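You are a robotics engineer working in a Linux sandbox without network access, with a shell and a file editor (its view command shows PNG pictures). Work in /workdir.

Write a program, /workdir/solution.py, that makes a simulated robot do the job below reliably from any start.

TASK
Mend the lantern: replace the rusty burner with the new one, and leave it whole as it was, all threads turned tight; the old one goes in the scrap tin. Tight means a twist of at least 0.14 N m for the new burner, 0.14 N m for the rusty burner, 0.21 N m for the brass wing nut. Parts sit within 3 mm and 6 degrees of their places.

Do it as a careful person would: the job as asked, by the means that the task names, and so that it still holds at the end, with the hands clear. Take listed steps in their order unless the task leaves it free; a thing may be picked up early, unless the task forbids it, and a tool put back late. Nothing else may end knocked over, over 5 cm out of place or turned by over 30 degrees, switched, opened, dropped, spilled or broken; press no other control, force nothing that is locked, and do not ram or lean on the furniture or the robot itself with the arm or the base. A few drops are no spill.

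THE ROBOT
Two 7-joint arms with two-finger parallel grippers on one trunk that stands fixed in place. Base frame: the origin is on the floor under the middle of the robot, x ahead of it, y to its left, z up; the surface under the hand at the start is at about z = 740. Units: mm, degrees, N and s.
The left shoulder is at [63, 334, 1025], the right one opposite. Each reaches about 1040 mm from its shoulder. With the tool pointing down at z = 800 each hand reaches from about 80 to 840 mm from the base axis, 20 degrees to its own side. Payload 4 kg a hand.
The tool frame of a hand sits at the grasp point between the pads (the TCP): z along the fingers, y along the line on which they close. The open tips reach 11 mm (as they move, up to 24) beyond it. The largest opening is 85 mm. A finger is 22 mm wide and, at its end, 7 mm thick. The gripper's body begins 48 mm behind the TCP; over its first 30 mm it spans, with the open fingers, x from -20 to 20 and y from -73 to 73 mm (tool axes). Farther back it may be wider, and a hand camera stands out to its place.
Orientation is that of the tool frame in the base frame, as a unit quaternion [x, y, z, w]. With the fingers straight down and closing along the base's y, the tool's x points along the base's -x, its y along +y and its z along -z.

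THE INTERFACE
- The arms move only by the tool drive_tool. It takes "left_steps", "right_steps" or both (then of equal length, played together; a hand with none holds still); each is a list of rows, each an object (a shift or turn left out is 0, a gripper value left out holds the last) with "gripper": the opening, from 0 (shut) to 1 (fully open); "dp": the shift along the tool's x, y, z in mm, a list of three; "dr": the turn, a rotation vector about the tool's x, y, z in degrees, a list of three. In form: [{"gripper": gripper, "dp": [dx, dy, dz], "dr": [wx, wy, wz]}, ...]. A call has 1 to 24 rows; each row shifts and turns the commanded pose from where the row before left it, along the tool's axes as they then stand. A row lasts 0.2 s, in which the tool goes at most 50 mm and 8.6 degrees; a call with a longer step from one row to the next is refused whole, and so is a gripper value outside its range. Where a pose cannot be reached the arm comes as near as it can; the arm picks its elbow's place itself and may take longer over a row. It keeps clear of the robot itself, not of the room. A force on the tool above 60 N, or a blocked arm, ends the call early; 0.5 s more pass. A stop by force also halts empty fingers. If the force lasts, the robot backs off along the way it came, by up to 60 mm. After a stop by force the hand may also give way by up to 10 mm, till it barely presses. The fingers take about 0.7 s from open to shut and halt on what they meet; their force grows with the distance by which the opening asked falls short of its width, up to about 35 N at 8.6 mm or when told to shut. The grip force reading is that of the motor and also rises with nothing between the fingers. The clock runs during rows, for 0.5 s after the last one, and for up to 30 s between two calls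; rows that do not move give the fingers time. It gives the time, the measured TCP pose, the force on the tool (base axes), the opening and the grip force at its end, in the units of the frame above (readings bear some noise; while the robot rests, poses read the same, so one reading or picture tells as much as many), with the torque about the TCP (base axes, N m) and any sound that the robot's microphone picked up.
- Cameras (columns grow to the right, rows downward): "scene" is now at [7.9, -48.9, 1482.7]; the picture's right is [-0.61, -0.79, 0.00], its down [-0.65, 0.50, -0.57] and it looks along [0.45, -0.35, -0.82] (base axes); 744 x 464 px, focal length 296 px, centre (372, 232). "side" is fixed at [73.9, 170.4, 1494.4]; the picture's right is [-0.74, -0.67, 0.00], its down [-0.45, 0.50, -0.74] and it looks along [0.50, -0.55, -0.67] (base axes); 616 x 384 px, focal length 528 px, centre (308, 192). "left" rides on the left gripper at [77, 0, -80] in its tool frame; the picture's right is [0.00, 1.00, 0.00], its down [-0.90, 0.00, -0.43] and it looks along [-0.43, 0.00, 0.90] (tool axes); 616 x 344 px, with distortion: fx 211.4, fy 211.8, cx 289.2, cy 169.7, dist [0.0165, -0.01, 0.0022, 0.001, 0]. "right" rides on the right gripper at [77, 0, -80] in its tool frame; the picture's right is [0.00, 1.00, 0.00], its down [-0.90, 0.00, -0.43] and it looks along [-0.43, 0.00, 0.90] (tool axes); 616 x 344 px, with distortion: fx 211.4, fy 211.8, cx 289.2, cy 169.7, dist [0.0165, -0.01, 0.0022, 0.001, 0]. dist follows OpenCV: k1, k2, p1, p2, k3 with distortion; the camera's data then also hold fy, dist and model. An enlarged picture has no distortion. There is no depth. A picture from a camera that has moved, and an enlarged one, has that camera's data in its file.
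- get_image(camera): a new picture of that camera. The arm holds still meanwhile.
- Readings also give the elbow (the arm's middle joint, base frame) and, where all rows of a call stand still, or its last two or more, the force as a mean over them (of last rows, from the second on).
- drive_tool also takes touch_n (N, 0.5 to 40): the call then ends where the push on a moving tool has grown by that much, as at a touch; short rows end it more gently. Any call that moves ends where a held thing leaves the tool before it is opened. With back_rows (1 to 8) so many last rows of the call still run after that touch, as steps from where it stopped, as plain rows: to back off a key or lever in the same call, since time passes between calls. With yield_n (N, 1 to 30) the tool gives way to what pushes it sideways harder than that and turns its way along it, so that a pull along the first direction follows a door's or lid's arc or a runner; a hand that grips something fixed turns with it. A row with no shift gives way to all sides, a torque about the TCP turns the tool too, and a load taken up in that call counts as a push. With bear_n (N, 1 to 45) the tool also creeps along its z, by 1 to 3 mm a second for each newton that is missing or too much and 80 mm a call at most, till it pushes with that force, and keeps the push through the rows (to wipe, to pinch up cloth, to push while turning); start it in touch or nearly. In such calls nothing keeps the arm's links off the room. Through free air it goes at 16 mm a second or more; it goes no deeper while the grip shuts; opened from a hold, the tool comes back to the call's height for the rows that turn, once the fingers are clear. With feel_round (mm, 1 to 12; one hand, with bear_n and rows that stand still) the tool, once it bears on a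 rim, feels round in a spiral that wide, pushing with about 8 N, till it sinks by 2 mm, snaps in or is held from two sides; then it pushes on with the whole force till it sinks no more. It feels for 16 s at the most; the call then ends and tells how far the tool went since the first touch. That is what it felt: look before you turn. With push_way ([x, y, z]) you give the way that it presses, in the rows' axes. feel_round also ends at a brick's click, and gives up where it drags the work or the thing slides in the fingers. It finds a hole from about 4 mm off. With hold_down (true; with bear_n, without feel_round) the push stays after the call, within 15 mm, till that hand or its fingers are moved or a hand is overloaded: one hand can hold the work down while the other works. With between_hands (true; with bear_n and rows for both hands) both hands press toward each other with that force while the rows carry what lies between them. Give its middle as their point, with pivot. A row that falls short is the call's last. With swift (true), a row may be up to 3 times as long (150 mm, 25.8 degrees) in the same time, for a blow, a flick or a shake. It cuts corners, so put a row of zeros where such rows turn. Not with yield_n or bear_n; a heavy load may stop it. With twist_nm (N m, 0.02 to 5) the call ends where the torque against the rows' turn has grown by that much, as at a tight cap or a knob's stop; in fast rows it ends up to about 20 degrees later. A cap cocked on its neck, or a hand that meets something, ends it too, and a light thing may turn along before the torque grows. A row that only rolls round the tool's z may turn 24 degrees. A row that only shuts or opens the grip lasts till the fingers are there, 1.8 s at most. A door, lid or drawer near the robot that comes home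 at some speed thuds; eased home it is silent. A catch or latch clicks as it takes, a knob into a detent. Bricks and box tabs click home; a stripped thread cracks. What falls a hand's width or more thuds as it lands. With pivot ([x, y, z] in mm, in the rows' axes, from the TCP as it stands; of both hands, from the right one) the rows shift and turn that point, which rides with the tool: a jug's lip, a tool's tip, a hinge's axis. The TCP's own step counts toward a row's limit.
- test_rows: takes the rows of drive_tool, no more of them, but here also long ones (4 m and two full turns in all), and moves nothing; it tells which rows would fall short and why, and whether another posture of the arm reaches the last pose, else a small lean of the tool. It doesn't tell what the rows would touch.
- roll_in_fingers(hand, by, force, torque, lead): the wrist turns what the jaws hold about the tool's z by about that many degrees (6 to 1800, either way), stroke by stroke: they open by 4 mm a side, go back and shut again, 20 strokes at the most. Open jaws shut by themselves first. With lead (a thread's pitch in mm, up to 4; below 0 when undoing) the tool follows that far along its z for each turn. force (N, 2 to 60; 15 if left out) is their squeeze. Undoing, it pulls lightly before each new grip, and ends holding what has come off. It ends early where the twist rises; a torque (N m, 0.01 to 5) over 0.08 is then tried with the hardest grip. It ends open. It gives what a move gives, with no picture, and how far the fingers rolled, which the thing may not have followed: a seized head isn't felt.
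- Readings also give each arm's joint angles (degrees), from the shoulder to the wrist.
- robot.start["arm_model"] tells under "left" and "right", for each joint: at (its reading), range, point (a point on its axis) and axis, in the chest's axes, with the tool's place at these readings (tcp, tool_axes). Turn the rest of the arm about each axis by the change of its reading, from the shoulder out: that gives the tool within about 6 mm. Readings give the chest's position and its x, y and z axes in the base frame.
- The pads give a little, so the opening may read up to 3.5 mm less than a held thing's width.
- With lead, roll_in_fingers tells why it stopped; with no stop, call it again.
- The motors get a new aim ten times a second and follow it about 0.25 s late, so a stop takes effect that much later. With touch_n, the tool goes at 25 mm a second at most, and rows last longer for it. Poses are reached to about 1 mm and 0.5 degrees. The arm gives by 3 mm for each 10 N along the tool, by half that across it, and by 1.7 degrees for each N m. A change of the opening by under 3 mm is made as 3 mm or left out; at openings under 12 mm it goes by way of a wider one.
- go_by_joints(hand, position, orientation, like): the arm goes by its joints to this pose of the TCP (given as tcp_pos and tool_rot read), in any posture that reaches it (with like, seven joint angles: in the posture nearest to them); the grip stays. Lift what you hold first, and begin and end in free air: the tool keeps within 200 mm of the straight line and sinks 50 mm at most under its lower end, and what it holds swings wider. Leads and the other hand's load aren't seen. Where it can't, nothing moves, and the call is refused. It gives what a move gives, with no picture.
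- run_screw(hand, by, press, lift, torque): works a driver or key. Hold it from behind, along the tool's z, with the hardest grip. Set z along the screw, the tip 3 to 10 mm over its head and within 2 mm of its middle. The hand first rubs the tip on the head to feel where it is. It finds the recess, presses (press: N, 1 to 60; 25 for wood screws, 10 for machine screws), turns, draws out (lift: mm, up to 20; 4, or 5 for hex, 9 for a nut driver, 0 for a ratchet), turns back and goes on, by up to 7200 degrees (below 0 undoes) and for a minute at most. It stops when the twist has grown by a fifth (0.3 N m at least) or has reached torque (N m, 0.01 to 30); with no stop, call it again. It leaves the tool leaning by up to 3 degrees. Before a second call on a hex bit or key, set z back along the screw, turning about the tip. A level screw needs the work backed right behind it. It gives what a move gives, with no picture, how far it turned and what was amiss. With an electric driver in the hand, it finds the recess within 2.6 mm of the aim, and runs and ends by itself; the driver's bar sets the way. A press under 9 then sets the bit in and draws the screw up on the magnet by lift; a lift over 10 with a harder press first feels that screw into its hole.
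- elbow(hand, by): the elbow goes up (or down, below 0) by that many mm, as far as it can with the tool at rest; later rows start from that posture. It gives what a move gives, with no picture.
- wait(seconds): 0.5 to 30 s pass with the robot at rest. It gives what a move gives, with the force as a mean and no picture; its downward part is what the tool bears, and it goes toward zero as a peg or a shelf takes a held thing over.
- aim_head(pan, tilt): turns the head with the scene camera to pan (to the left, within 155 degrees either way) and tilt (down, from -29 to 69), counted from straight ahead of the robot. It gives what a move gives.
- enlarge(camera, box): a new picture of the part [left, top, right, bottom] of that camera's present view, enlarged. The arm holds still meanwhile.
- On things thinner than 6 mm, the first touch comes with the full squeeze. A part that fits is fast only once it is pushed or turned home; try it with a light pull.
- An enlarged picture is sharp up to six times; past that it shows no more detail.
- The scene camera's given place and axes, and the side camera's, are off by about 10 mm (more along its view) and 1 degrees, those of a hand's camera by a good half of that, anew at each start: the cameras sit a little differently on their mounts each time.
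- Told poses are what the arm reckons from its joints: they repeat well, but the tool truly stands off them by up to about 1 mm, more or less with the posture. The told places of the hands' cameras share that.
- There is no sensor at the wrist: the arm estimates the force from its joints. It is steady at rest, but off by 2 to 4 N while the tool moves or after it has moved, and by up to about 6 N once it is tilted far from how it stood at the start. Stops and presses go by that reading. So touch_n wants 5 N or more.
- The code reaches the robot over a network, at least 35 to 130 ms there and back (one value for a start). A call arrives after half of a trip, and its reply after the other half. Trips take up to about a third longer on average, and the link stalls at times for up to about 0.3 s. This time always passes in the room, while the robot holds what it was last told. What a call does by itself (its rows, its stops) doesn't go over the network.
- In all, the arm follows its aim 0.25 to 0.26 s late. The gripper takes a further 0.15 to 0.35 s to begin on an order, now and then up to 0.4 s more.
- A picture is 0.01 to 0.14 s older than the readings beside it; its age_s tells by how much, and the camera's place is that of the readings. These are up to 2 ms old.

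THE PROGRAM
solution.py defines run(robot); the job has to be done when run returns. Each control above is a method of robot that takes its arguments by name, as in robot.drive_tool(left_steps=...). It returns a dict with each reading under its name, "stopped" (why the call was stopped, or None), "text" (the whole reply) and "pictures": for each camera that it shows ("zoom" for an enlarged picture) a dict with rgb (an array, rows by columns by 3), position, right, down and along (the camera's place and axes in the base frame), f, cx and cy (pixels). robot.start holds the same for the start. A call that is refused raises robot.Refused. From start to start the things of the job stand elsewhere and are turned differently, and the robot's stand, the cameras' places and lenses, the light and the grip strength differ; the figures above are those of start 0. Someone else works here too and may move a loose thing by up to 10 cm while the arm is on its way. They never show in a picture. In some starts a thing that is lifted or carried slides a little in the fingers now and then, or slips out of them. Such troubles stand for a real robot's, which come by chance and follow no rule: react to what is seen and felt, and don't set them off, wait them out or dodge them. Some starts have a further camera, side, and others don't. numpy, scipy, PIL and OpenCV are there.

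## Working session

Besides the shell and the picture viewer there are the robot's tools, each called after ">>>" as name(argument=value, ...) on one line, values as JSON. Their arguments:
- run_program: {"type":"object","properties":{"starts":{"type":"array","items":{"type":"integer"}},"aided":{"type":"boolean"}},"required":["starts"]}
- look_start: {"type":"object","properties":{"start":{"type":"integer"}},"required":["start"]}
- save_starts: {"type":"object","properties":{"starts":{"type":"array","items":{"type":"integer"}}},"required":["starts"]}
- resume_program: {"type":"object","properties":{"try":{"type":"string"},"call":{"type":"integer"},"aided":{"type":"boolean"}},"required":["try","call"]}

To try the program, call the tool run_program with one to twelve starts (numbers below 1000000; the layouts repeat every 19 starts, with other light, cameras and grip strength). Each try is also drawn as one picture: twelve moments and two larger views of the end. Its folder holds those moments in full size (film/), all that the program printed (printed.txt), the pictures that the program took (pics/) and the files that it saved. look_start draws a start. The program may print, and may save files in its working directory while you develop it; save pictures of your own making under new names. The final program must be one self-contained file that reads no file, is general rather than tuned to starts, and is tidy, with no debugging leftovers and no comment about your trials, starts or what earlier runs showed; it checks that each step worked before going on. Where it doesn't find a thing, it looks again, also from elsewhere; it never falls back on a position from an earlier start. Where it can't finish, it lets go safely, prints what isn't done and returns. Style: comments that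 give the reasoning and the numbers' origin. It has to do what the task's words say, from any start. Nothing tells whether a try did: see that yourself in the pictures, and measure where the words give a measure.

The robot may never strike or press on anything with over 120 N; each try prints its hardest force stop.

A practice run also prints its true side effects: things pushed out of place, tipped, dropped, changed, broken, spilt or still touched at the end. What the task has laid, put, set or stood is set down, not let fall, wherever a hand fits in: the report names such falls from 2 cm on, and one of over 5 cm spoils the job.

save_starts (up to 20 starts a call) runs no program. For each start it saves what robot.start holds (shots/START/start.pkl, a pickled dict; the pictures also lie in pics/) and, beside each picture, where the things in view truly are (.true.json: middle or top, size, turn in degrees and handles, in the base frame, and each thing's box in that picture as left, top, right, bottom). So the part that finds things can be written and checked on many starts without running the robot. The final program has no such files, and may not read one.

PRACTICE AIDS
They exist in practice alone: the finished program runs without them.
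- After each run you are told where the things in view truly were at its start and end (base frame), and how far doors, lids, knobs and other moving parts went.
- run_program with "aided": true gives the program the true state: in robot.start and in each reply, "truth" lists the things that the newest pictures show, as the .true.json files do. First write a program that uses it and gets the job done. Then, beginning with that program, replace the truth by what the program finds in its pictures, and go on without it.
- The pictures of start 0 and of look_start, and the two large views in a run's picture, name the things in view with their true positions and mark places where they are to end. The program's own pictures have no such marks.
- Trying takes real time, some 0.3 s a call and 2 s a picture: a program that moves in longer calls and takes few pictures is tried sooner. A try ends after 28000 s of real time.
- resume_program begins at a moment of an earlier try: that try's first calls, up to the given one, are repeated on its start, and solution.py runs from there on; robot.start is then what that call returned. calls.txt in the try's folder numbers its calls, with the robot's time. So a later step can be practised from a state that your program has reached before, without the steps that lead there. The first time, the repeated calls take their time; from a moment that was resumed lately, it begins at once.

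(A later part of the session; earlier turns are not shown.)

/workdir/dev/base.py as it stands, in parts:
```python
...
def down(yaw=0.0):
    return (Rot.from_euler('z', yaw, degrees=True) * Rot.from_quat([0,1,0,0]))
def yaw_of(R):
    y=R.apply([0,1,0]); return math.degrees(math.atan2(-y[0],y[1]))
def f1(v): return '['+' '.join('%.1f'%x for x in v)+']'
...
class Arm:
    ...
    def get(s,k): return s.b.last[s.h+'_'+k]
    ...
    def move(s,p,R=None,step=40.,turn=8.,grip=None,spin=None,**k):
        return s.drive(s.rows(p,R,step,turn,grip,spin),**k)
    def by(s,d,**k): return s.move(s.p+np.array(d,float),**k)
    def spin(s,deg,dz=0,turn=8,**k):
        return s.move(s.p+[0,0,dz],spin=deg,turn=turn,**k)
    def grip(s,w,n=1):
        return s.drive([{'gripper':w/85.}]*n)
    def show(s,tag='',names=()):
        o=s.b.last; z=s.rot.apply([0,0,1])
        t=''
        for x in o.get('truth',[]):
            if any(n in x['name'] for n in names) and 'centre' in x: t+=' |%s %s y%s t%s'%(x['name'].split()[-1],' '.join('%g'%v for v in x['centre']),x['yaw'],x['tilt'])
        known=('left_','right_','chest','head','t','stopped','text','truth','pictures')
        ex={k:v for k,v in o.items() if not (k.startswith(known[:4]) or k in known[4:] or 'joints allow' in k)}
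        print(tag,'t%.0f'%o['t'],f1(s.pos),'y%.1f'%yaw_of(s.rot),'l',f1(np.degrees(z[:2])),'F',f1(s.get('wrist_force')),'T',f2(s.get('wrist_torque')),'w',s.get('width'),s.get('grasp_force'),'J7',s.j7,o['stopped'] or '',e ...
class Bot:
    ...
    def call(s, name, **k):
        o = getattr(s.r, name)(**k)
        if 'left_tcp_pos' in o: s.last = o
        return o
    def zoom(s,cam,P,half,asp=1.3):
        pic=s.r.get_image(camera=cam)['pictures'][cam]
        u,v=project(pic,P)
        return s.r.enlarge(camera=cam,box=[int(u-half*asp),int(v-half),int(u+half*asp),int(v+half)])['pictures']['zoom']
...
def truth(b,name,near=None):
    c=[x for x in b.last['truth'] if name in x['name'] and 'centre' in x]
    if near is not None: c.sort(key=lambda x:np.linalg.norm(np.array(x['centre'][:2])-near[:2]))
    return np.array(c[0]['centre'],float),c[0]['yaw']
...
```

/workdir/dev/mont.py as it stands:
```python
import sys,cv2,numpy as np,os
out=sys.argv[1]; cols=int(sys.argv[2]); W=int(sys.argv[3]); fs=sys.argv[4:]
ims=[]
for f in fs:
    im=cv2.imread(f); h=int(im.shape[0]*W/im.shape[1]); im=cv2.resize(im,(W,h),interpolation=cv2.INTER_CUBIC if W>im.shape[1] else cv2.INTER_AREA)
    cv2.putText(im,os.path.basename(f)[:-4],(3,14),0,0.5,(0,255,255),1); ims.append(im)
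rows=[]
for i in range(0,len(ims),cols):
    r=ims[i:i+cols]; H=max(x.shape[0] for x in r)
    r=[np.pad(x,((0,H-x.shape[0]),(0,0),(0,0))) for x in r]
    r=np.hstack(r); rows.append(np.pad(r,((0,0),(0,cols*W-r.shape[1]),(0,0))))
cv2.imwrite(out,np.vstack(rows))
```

View /tmp/m.jpg

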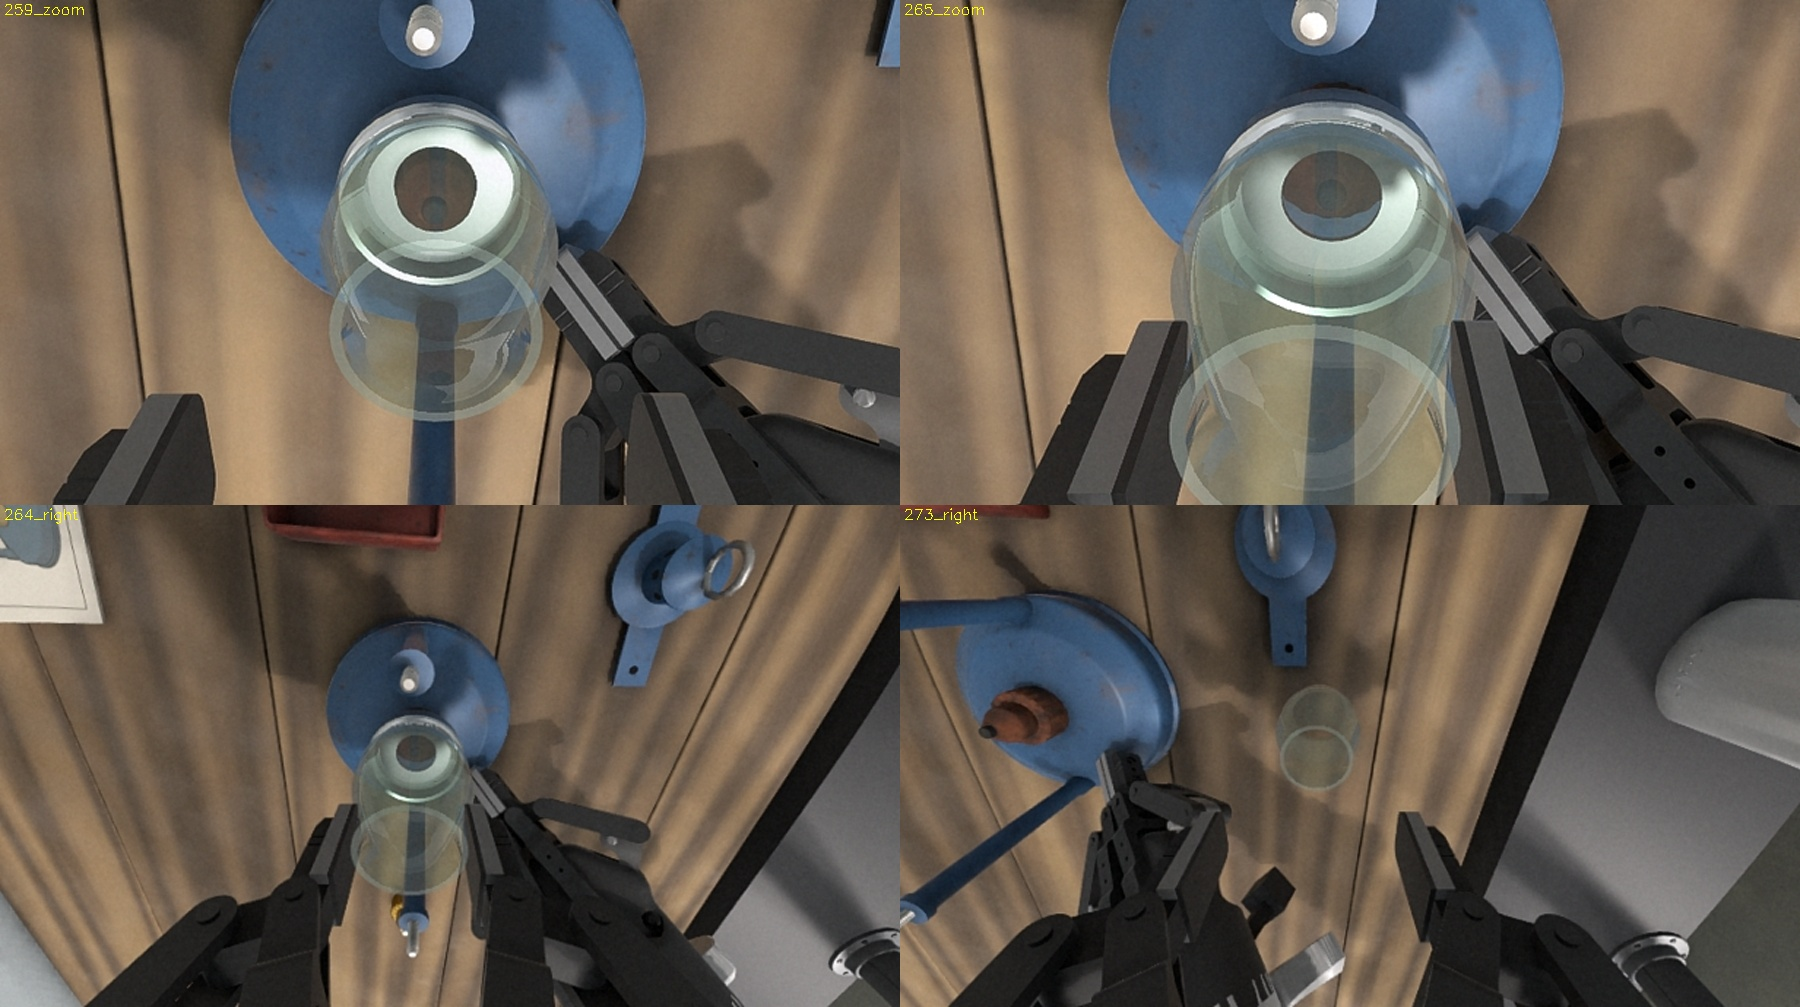

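```bash
cd /workdir; cat dev/base.py > solution.py; cat >> solution.py <<'E'
def s2(A,tag):
    t={x['name']:x for x in A.b.last['truth'] if 'centre' in x}
    print(tag,f1(A.pos),'F',f1(A.get('wrist_force')),A.get('width'),*['| %s %s y%g t%g'%(n[-5:],t[n]['centre'],t[n]['yaw'],t[n]['tilt']) for n in ('glass globe','globe cup')],[l[:60] for l in A.b.last['text'].split('\n') if not l.startswith(('left','right','chest','head','t:'))] or '')
def run(robot):
    b=Bot(robot); A=b.R; L=b.L
    A.R=down(yaw_of(A.rot))
    s2(A,'0'); A.grip(0); s2(A,'grip')
    for i in range(3):
        A.by([0,0,3]); s2(A,'up')
    b.zoom('side',[532,-273,820],30); b.zoom('scene',[532,-273,820],20)
    for i in range(4):
        b.call('wait',seconds=2); s2(A,'wait')
    for d in ([2,0,0],[-4,0,0],[2,0,0],[0,2,0],[0,-4,0],[0,2,0]):
        A.by(d); s2(A,d)
    A.by([0,0,-9]); s2(A,'down'); A.grip(60); s2(A,'open'); A.grip(0); s2(A,'grip')
    A.by([0,0,12]); s2(A,'up')
    for i in range(3):
        A.by([0,0,25]); s2(A,'up')
E
```

```text
(no output)
```

>>> resume_program(try="runs/010_start0", call=222, aided=true)

```text
start 0: the program ran to its end; ended at 378 s after 25 calls; force stops 0; side effects: lantern globe is still touched; picture: runs/011_start0/film.png
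truly, at the start (base frame, mm): lantern tank middle [519.0, -271.0, 820.0], turned -95.0 degrees; globe cup middle [519.0, -271.0, 805.0], turned -95.0 degrees; glass globe middle [519.0, -271.0, 842.0], turned -95.0 degrees; lantern hood middle [519.0, -271.0, 913.0], turned -95.0 degrees; new burner middle [530.0, -48.0, 759.0], turned -162.0 degrees; brass wing nut middle [524.0, -211.0, 896.0], turned -95.0 degrees; brass wing nut middle [514.0, -331.0, 896.0], turned -95.0 degrees; rusty burner middle [519.0, -271.0, 802.0], turned -95.0 degrees; scrap tin top [575.0, -450.0, 744.0], turned -90.0 degrees
truly, at the end (base frame, mm): lantern tank middle [532.0, -273.0, 820.0], turned -86.0 degrees; globe cup middle [532.0, -274.0, 892.0], turned -87.0 degrees; glass globe middle [532.0, -274.0, 929.0], turned -87.0 degrees; lantern hood middle [379.0, -381.0, 777.0], turned -86.0 degrees; new burner middle [530.0, -48.0, 759.0], turned -162.0 degrees; brass wing nut middle [400.0, -500.0, 750.0], turned -117.0 degrees; brass wing nut middle [400.0, -560.0, 750.0], turned -116.0 degrees; rusty burner middle [532.0, -273.0, 802.0], turned -86.0 degrees; scrap tin top [575.0, -450.0, 744.0], turned -90.0 degrees; scrap tin middle [575.0, -450.0, 757.0], turned -90.0 degrees; lantern leaflet middle [835.0, -544.0, 873.0], turned -96.0 degrees
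, 845.0] y-87 t0 | e cup [533.0, -274.0, 808.0] y-87 t0 
up [532.3 -273.0 893.4] F [-0.7 0.6 -2.3] 42.2 | globe [532.0, -275.0, 848.0] y-87 t0 | e cup [533.0, -274.0, 811.0] y-87 t0 
up [532.6 -273.3 896.4] F [-2.2 0.8 -2.4] 42.2 | globe [532.0, -275.0, 851.0] y-87 t0 | e cup [533.0, -274.0, 814.0] y-87 t0 
wait [532.5 -273.3 896.1] F [-2.2 0.9 -2.3] 42.2 | globe [532.0, -275.0, 850.0] y-87 t0 | e cup [533.0, -274.0, 814.0] y-87 t0 
wait [532.5 -273.3 896.2] F [-2.0 0.8 -2.4] 42.2 | globe [532.0, -275.0, 850.0] y-87 t0 | e cup [533.0, -274.0, 814.0] y-87 t0 
wait [532.5 -273.3 896.2] F [-2.0 0.8 -2.3] 42.2 | globe [532.0, -275.0, 850.0] y-87 t0 | e cup [532.0, -274.0, 805.0] y-88 t0 
wait [532.5 -273.3 896.2] F [-2.2 0.7 -2.2] 42.2 | globe [532.0, -275.0, 850.0] y-87 t0 | e cup [532.0, -274.0, 805.0] y-88 t0 
[2, 0, 0] [534.0 -272.9 895.9] F [-0.7 -0.3 -1.8] 42.2 | globe [534.0, -275.0, 850.0] y-87 t0 | e cup [532.0, -274.0, 805.0] y-88 t0 
[-4, 0, 0] [530.1 -273.1 896.9] F [1.1 1.5 -1.1] 42.2 | globe [530.0, -275.0, 851.0] y-87 t0 | e cup [532.0, -274.0, 805.0] y-88 t0 
[2, 0, 0] [532.6 -272.6 896.5] F [-0.6 1.4 -1.1] 42.2 | globe [533.0, -274.0, 851.0] y-87 t0 | e cup [532.0, -274.0, 805.0] y-88 t0 
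[0, 2, 0] [532.3 -270.7 896.2] F [-0.3 -0.3 -1.3] 42.2 | globe [532.0, -273.0, 851.0] y-87 t0 | e cup [532.0, -274.0, 805.0] y-88 t0 
[0, -4, 0] [532.0 -275.3 895.8] F [0.2 2.2 -0.2] 42.2 | globe [532.0, -277.0, 850.0] y-87 t0 | e cup [532.0, -275.0, 805.0] y-87 t0 
[0, 2, 0] [531.8 -272.7 896.6] F [0.2 1.9 -2.2] 42.2 | globe [532.0, -274.0, 851.0] y-87 t0 | e cup [532.0, -275.0, 805.0] y-87 t0 
down [532.6 -272.7 887.5] F [-0.1 0.9 1.4] 42.2 | globe [532.0, -274.0, 842.0] y-87 t0 | e cup [532.0, -274.0, 805.0] y-87 t0 
open [532.5 -272.7 887.5] F [0.0 0.9 0.7] 59.5 | globe [532.0, -274.0, 842.0] y-87 t0 | e cup [532.0, -274.0, 805.0] y-87 t0 
grip [532.5 -272.7 887.4] F [0.0 1.0 0.7] 42.2 | globe [532.0, -274.0, 842.0] y-87 t0 | e cup [532.0, -274.0, 805.0] y-87 t0 
up [532.0 -272.9 899.0] F [-0.1 2.4 -2.4] 42.2 | globe [532.0, -275.0, 853.0] y-87 t0 | e cup [532.0, -275.0, 817.0] y-87 t0 
up [532.1 -272.8 924.5] F [1.3 0.7 -2.1] 42.2 | globe [532.0, -274.0, 879.0] y-87 t0 | e cup [532.0, -274.0, 842.0] y-87 t0 
up [532.4 -272.8 949.2] F [0.2 2.0 -2.4] 42.2 | globe [532.0, -274.0, 904.0] y-87 t0 | e cup [532.0, -274.0, 867.0] y-87 t0 
up [531.6 -272.9 974.4] F [0.0 1.1 -3.9] 42.2 | globe [532.0, -274.0, 929.0] y-87 t0 | e cup [532.0, -274.0, 892.0] y-87 t0
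```

```bash
cd /workdir/runs/011*; head -12 printed.txt
```

```text
0 [532.1 -272.6 887.5] F [-1.3 -0.5 0.8] 66.3 | globe [530.0, -274.0, 842.0] y-87 t0 | e cup [532.0, -273.0, 805.0] y-86 t0 
grip [531.9 -272.7 887.5] F [-1.2 0.2 0.9] 42.2 | globe [532.0, -274.0, 842.0] y-87 t0 | e cup [532.0, -274.0, 805.0] y-87 t0 
up [532.8 -273.4 890.7] F [-1.1 1.1 -1.2] 42.2 | globe [532.0, -275.0, 845.0] y-87 t0 | e cup [533.0, -274.0, 808.0] y-87 t0 
up [532.3 -273.0 893.4] F [-0.7 0.6 -2.3] 42.2 | globe [532.0, -275.0, 848.0] y-87 t0 | e cup [533.0, -274.0, 811.0] y-87 t0 
up [532.6 -273.3 896.4] F [-2.2 0.8 -2.4] 42.2 | globe [532.0, -275.0, 851.0] y-87 t0 | e cup [533.0, -274.0, 814.0] y-87 t0 
wait [532.5 -273.3 896.1] F [-2.2 0.9 -2.3] 42.2 | globe [532.0, -275.0, 850.0] y-87 t0 | e cup [533.0, -274.0, 814.0] y-87 t0 
wait [532.5 -273.3 896.2] F [-2.0 0.8 -2.4] 42.2 | globe [532.0, -275.0, 850.0] y-87 t0 | e cup [533.0, -274.0, 814.0] y-87 t0 
wait [532.5 -273.3 896.2] F [-2.0 0.8 -2.3] 42.2 | globe [532.0, -275.0, 850.0] y-87 t0 | e cup [532.0, -274.0, 805.0] y-88 t0 
wait [532.5 -273.3 896.2] F [-2.2 0.7 -2.2] 42.2 | globe [532.0, -275.0, 850.0] y-87 t0 | e cup [532.0, -274.0, 805.0] y-88 t0 
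[2, 0, 0] [534.0 -272.9 895.9] F [-0.7 -0.3 -1.8] 42.2 | globe [534.0, -275.0, 850.0] y-87 t0 | e cup [532.0, -274.0, 805.0] y-88 t0 
[-4, 0, 0] [530.1 -273.1 896.9] F [1.1 1.5 -1.1] 42.2 | globe [530.0, -275.0, 851.0] y-87 t0 | e cup [532.0, -274.0, 805.0] y-88 t0 
[2, 0, 0] [532.6 -272.6 896.5] F [-0.6 1.4 -1.1] 42.2 | globe [533.0, -274.0, 851.0] y-87 t0 | e cup [532.0, -274.0, 805.0] y-88 t0 
```

```bash
cd /workdir; cat >> dev/base.py <<'E'
def s2(A,tag,names=('glass globe','globe cup')):
    t={x['name']:x for x in A.b.last['truth'] if 'centre' in x}
    print(tag,'t%.1f'%A.b.last['t'],f1(A.pos),'Fz',A.get('wrist_force')[2],A.get('width'),*['| %s y%g t%g'%(' '.join('%g'%v for v in t[n]['centre']),t[n]['yaw'],t[n]['tilt']) for n in names],[l[:60] for l in A.b.last['text'].split('\n') if not l.startswith(('left','right','chest','head','t:'))] or '')
E
cat dev/base.py > solution.py; cat >> solution.py <<'E'
def run(robot):
    b=Bot(robot); A=b.R; L=b.L
    A.R=down(yaw_of(A.rot)); R0=A.R
    A.grip(0); p=A.p.copy()
    def cupz(): return truth(b,'cup')[0][2]
    def wait(tag):
        t=b.last['t']
        for i in range(14):
            if cupz()<808: break
            b.call('wait',seconds=1.5)
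        s2(A,tag+' after %.1f'%(b.last['t']-t))
    for d in ([0,0],[0,0],[1.5,0],[-1.5,0],[0,1.5],[0,-1.5]):
        A.move(p+[d[0],d[1],0]); A.by([0,0,8]); s2(A,d); wait('   ')
    A.move(p+[0,0,3]); s2(A,'nearly'); A.by([0,0,5]); s2(A,'up')
    for ax in ('x','y'):
        A.move(p); Q=Rot.from_euler(ax,6,degrees=True); foot=p*[1,1,0]+[0,0,801]
        A.move(foot+Q.apply(p-foot)+[0,0,2],Q*R0); s2(A,'tilt'); A.by([0,0,6]); s2(A,'up'); wait('   '); A.move(p+[0,0,8],R0)
    A.move(p); A.by([0,0,6]); s2(A,'up')
    for d in ([3,0,0],[-6,0,0],[3,0,0]):
        A.by(d); s2(A,d)
    wait('   ')
    A.move(p); A.spin(15); s2(A,'spin'); A.by([0,0,8]); s2(A,'up'); wait('   ')
    b.zoom('scene',[532,-273,820],20)
E
```

```text
(no output)
```

>>> resume_program(try="runs/010_start0", call=222, aided=true)

```text
start 0: the program ran to its end; ended at 529 s after 105 calls; force stops 0; side effects: lantern globe is still touched; picture: runs/012_start0/film.png
truly, at the start (base frame, mm): lantern tank middle [519.0, -271.0, 820.0], turned -95.0 degrees; globe cup middle [519.0, -271.0, 805.0], turned -95.0 degrees; glass globe middle [519.0, -271.0, 842.0], turned -95.0 degrees; lantern hood middle [519.0, -271.0, 913.0], turned -95.0 degrees; new burner middle [530.0, -48.0, 759.0], turned -162.0 degrees; brass wing nut middle [524.0, -211.0, 896.0], turned -95.0 degrees; brass wing nut middle [514.0, -331.0, 896.0], turned -95.0 degrees; rusty burner middle [519.0, -271.0, 802.0], turned -95.0 degrees; scrap tin top [575.0, -450.0, 744.0], turned -90.0 degrees
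truly, at the end (base frame, mm): lantern tank middle [531.0, -274.0, 820.0], turned -86.0 degrees; globe cup middle [532.0, -275.0, 812.0], turned -72.0 degrees; glass globe middle [532.0, -275.0, 849.0], turned -72.0 degrees; lantern hood middle [379.0, -381.0, 777.0], turned -86.0 degrees; new burner middle [530.0, -48.0, 759.0], turned -162.0 degrees; brass wing nut middle [400.0, -500.0, 750.0], turned -117.0 degrees; brass wing nut middle [400.0, -560.0, 750.0], turned -116.0 degrees; rusty burner middle [531.0, -274.0, 802.0], turned -86.0 degrees; scrap tin top [575.0, -450.0, 744.0], turned -90.0 degrees; scrap tin middle [575.0, -450.0, 757.0], turned -90.0 degrees; lantern leaflet middle [835.0, -544.0, 873.0], turned -96.0 degrees
95.1] Fz -2.8 42.2 | 532 -274 849 y-87 t0 | 532 -273 813 y-88 t0 
    after 8.3 t373.4 [532.5 -272.6 894.9] Fz -2.7 42.2 | 532 -274 849 y-87 t0 | 533 -273 805 y-86 t0 
[1.5, 0] t375.0 [533.8 -273.0 895.5] Fz -1.4 41.5 | 534 -275 850 y-87 t0 | 533 -273 805 y-87 t0 
    after 0.0 t375.0 [533.8 -273.0 895.5] Fz -1.4 41.5 | 534 -275 850 y-87 t0 | 533 -273 805 y-87 t0 
[-1.5, 0] t376.6 [530.1 -273.0 895.1] Fz -3.3 41.5 | 530 -275 849 y-87 t0 | 532 -274 813 y-87 t0 
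    after 10.4 t387.0 [530.2 -272.9 895.2] Fz -3.0 41.5 | 530 -275 849 y-87 t0 | 531 -274 805 y-87 t0 
[0, 1.5] t388.8 [532.0 -271.1 895.9] Fz -1.1 41.5 | 532 -273 850 y-87 t0 | 531 -274 813 y-87 t0 
    after 6.2 t395.0 [532.0 -271.0 895.7] Fz -1.0 41.5 | 532 -273 850 y-87 t0 | 532 -273 805 y-88 t0 
[0, -1.5] t396.6 [532.5 -274.6 895.7] Fz -3.0 41.5 | 532 -276 850 y-87 t0 | 532 -274 805 y-88 t0 
    after 0.0 t396.6 [532.5 -274.6 895.7] Fz -3.0 41.5 | 532 -276 850 y-87 t0 | 532 -274 805 y-88 t0 
nearly t397.4 [532.1 -272.9 890.2] Fz 0.2 41.5 | 532 -275 845 y-87 t0 | 532 -274 805 y-88 t0 
up t398.1 [531.9 -273.0 895.5] Fz -1.2 41.5 | 532 -275 850 y-87 t0 | 532 -274 805 y-88 t0 
tilt t399.9 [532.2 -281.3 888.8] Fz 1.0 41.5 | 532 -279 843 y-87 t5 | 532 -275 807 y-87 t5 
up t400.8 [532.2 -282.0 894.8] Fz -1.9 41.5 | 532 -279 849 y-87 t6 | 532 -275 813 y-87 t6 
    after 29.1 t429.9 [532.1 -281.8 894.7] Fz -1.9 41.5 | 532 -279 849 y-87 t6 | 532 -275 812 y-87 t6 
tilt t432.6 [541.2 -272.6 889.0] Fz -1.0 41.5 | 536 -274 843 y-87 t6 | 532 -274 807 y-87 t6 
up t433.3 [541.2 -272.7 894.6] Fz -2.0 41.5 | 536 -274 849 y-87 t6 | 532 -274 813 y-87 t6 
    after 29.2 t462.5 [541.3 -272.7 894.5] Fz -2.4 41.5 | 536 -274 849 y-87 t6 | 532 -274 812 y-87 t6 
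up t464.9 [531.6 -273.3 893.0] Fz -1.1 41.5 | 532 -275 847 y-87 t0 | 532 -275 811 y-87 t0 
[3, 0, 0] t465.7 [534.8 -272.8 892.9] Fz -2.5 41.5 | 534 -274 847 y-87 t0 | 534 -274 810 y-87 t0 
[-6, 0, 0] t466.5 [529.8 -272.7 893.4] Fz -1.1 41.5 | 530 -274 847 y-87 t0 | 530 -274 811 y-87 t0 
[3, 0, 0] t467.3 [532.0 -272.9 892.9] Fz -1.3 41.5 | 532 -275 847 y-87 t0 | 532 -274 810 y-87 t0 
    after 29.3 t496.6 [532.2 -273.0 893.1] Fz -1.3 41.5 | 532 -275 847 y-87 t0 | 532 -274 811 y-87 t0 
spin t498.4 [532.4 -272.8 888.1] Fz 2.4 41.5 | 533 -274 842 y-72 t0 | 532 -274 805 y-72 t0 
up t499.2 [531.6 -273.2 895.1] Fz -1.7 41.5 | 532 -275 849 y-72 t0 | 532 -275 812 y-72 t0 
    after 29.2 t528.4 [531.8 -273.0 895.0] Fz -1.8 41.5 | 532 -275 849 y-72 t0 | 532 -275 812 y-72 t0
```

```bash
cd /workdir/runs/012*; head -7 printed.txt
```

```text
[0, 0] t355.2 [531.9 -273.2 895.6] Fz -2.9 42.2 | 532 -275 850 y-87 t0 | 532 -274 813 y-87 t0 
    after 8.3 t363.5 [531.9 -273.0 895.4] Fz -2.8 42.2 | 532 -275 850 y-87 t0 | 532 -274 805 y-88 t0 
[0, 0] t365.1 [532.4 -272.6 895.1] Fz -2.8 42.2 | 532 -274 849 y-87 t0 | 532 -273 813 y-88 t0 
    after 8.3 t373.4 [532.5 -272.6 894.9] Fz -2.7 42.2 | 532 -274 849 y-87 t0 | 533 -273 805 y-86 t0 
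[1.5, 0] t375.0 [533.8 -273.0 895.5] Fz -1.4 41.5 | 534 -275 850 y-87 t0 | 533 -273 805 y-87 t0 
    after 0.0 t375.0 [533.8 -273.0 895.5] Fz -1.4 41.5 | 534 -275 850 y-87 t0 | 533 -273 805 y-87 t0 
[-1.5, 0] t376.6 [530.1 -273.0 895.1] Fz -3.3 41.5 | 530 -275 849 y-87 t0 | 532 -274 813 y-87 t0 
```

```bash
cd /workdir; cat dev/base.py > solution.py; cat >> solution.py <<'E'
def run(robot):
    b=Bot(robot); A=b.R; L=b.L
    A.R=down(yaw_of(A.rot)); R0=A.R
    L.move(L.p+[-60,50,60],grip=85)
    z=np.array([0.72,-0.62,-0.3]); z/=np.linalg.norm(z); x=np.cross(np.cross(z,[0,0,1.]),z); x/=np.linalg.norm(x)
    R=Rot.from_matrix(np.stack([-x,np.cross(z,-x),z],1))
    L.move(np.array([532,-273,870])-z*100,R); L.show('L')
    b.zoom('left',[532,-273,825],45)
    A.grip(0); p=A.p.copy()
    A.by([0,0,8]); s2(A,'up'); b.zoom('left',[532,-273,825],45)
    for i in range(12):
        b.call('wait',seconds=0.5); s2(A,'w')
    A.by([0,0,12]); s2(A,'up'); b.zoom('left',[532,-273,825],45)
    A.by([0,0,12]); s2(A,'up'); b.zoom('left',[532,-273,855],70)
E
```

```text
(no output)
```

>>> resume_program(try="runs/010_start0", call=222, aided=true)

```text
start 0: the program ran to its end; ended at 372 s after 26 calls; force stops 0; side effects: lantern globe is still touched; picture: runs/013_start0/film.png
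truly, at the start (base frame, mm): lantern tank middle [519.0, -271.0, 820.0], turned -95.0 degrees; globe cup middle [519.0, -271.0, 805.0], turned -95.0 degrees; glass globe middle [519.0, -271.0, 842.0], turned -95.0 degrees; lantern hood middle [519.0, -271.0, 913.0], turned -95.0 degrees; new burner middle [530.0, -48.0, 759.0], turned -162.0 degrees; brass wing nut middle [524.0, -211.0, 896.0], turned -95.0 degrees; brass wing nut middle [514.0, -331.0, 896.0], turned -95.0 degrees; rusty burner middle [519.0, -271.0, 802.0], turned -95.0 degrees; scrap tin top [575.0, -450.0, 744.0], turned -90.0 degrees
truly, at the end (base frame, mm): lantern tank middle [532.0, -273.0, 820.0], turned -86.0 degrees; globe cup middle [531.0, -273.0, 805.0], turned -87.0 degrees; glass globe middle [532.0, -274.0, 874.0], turned -87.0 degrees; lantern hood middle [379.0, -381.0, 777.0], turned -86.0 degrees; new burner middle [530.0, -48.0, 759.0], turned -162.0 degrees; brass wing nut middle [400.0, -500.0, 750.0], turned -117.0 degrees; brass wing nut middle [400.0, -560.0, 750.0], turned -116.0 degrees; rusty burner middle [532.0, -273.0, 802.0], turned -86.0 degrees; scrap tin top [575.0, -450.0, 744.0], turned -90.0 degrees; scrap tin middle [575.0, -450.0, 757.0], turned -90.0 degrees; lantern leaflet middle [835.0, -544.0, 873.0], turned -96.0 degrees
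L t354 [459.7 -211.0 900.4] y-40.5 l [41.4 -35.5] F [-0.9 -1.0 -1.0] T [0.14 -0.53 -0.14] w 85.3 0.1 J7 -168.5   
up t357.4 [532.2 -273.4 894.8] Fz -2.2 42.2 | 532 -275 849 y-87 t0 | 531 -273 805 y-87 t0 
w t358.6 [532.0 -273.1 895.5] Fz -2.3 42.2 | 532 -275 850 y-87 t0 | 531 -273 805 y-87 t0 
w t359.7 [532.0 -273.1 895.5] Fz -2.3 42.2 | 532 -275 850 y-87 t0 | 531 -273 805 y-87 t0 
w t360.8 [532.0 -273.1 895.5] Fz -2.3 42.2 | 532 -275 850 y-87 t0 | 531 -273 805 y-87 t0 
w t361.8 [532.0 -273.1 895.5] Fz -2.2 42.2 | 532 -275 850 y-87 t0 | 531 -273 805 y-87 t0 
w t362.9 [532.0 -273.1 895.5] Fz -2.2 42.2 | 532 -275 850 y-87 t0 | 531 -273 805 y-87 t0 
w t364.0 [532.0 -273.1 895.5] Fz -2.2 42.2 | 532 -275 850 y-87 t0 | 531 -273 805 y-87 t0 
w t365.1 [532.0 -273.1 895.5] Fz -2.1 42.2 | 532 -275 850 y-87 t0 | 531 -273 805 y-87 t0 
w t366.2 [532.0 -273.1 895.5] Fz -2.3 42.2 | 532 -275 850 y-87 t0 | 531 -273 805 y-87 t0 
w t367.2 [532.0 -273.1 895.5] Fz -2.3 42.2 | 532 -275 850 y-87 t0 | 531 -273 805 y-87 t0 
w t368.3 [532.0 -273.1 895.5] Fz -2.1 42.2 | 532 -275 850 y-87 t0 | 531 -273 805 y-87 t0 
w t369.4 [532.0 -273.1 895.5] Fz -2.2 42.2 | 532 -275 850 y-87 t0 | 531 -273 805 y-87 t0 
w t370.5 [532.0 -273.1 895.5] Fz -2.3 42.2 | 532 -275 850 y-87 t0 | 531 -273 805 y-87 t0 
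up t371.3 [532.1 -273.3 907.4] Fz -2.6 42.2 | 532 -275 862 y-87 t0 | 531 -273 805 y-87 t0 
up t372.2 [532.2 -272.2 919.3] Fz -2.1 42.2 | 532 -274 874 y-87 t0 | 531 -273 805 y-87 t0
```

```bash
cd /workdir/runs/013*; python3 /workdir/dev/mont.py /tmp/m.jpg 2 900 $(ls pics/*zoom.png | tail -4)
```

```text
(no output)
```

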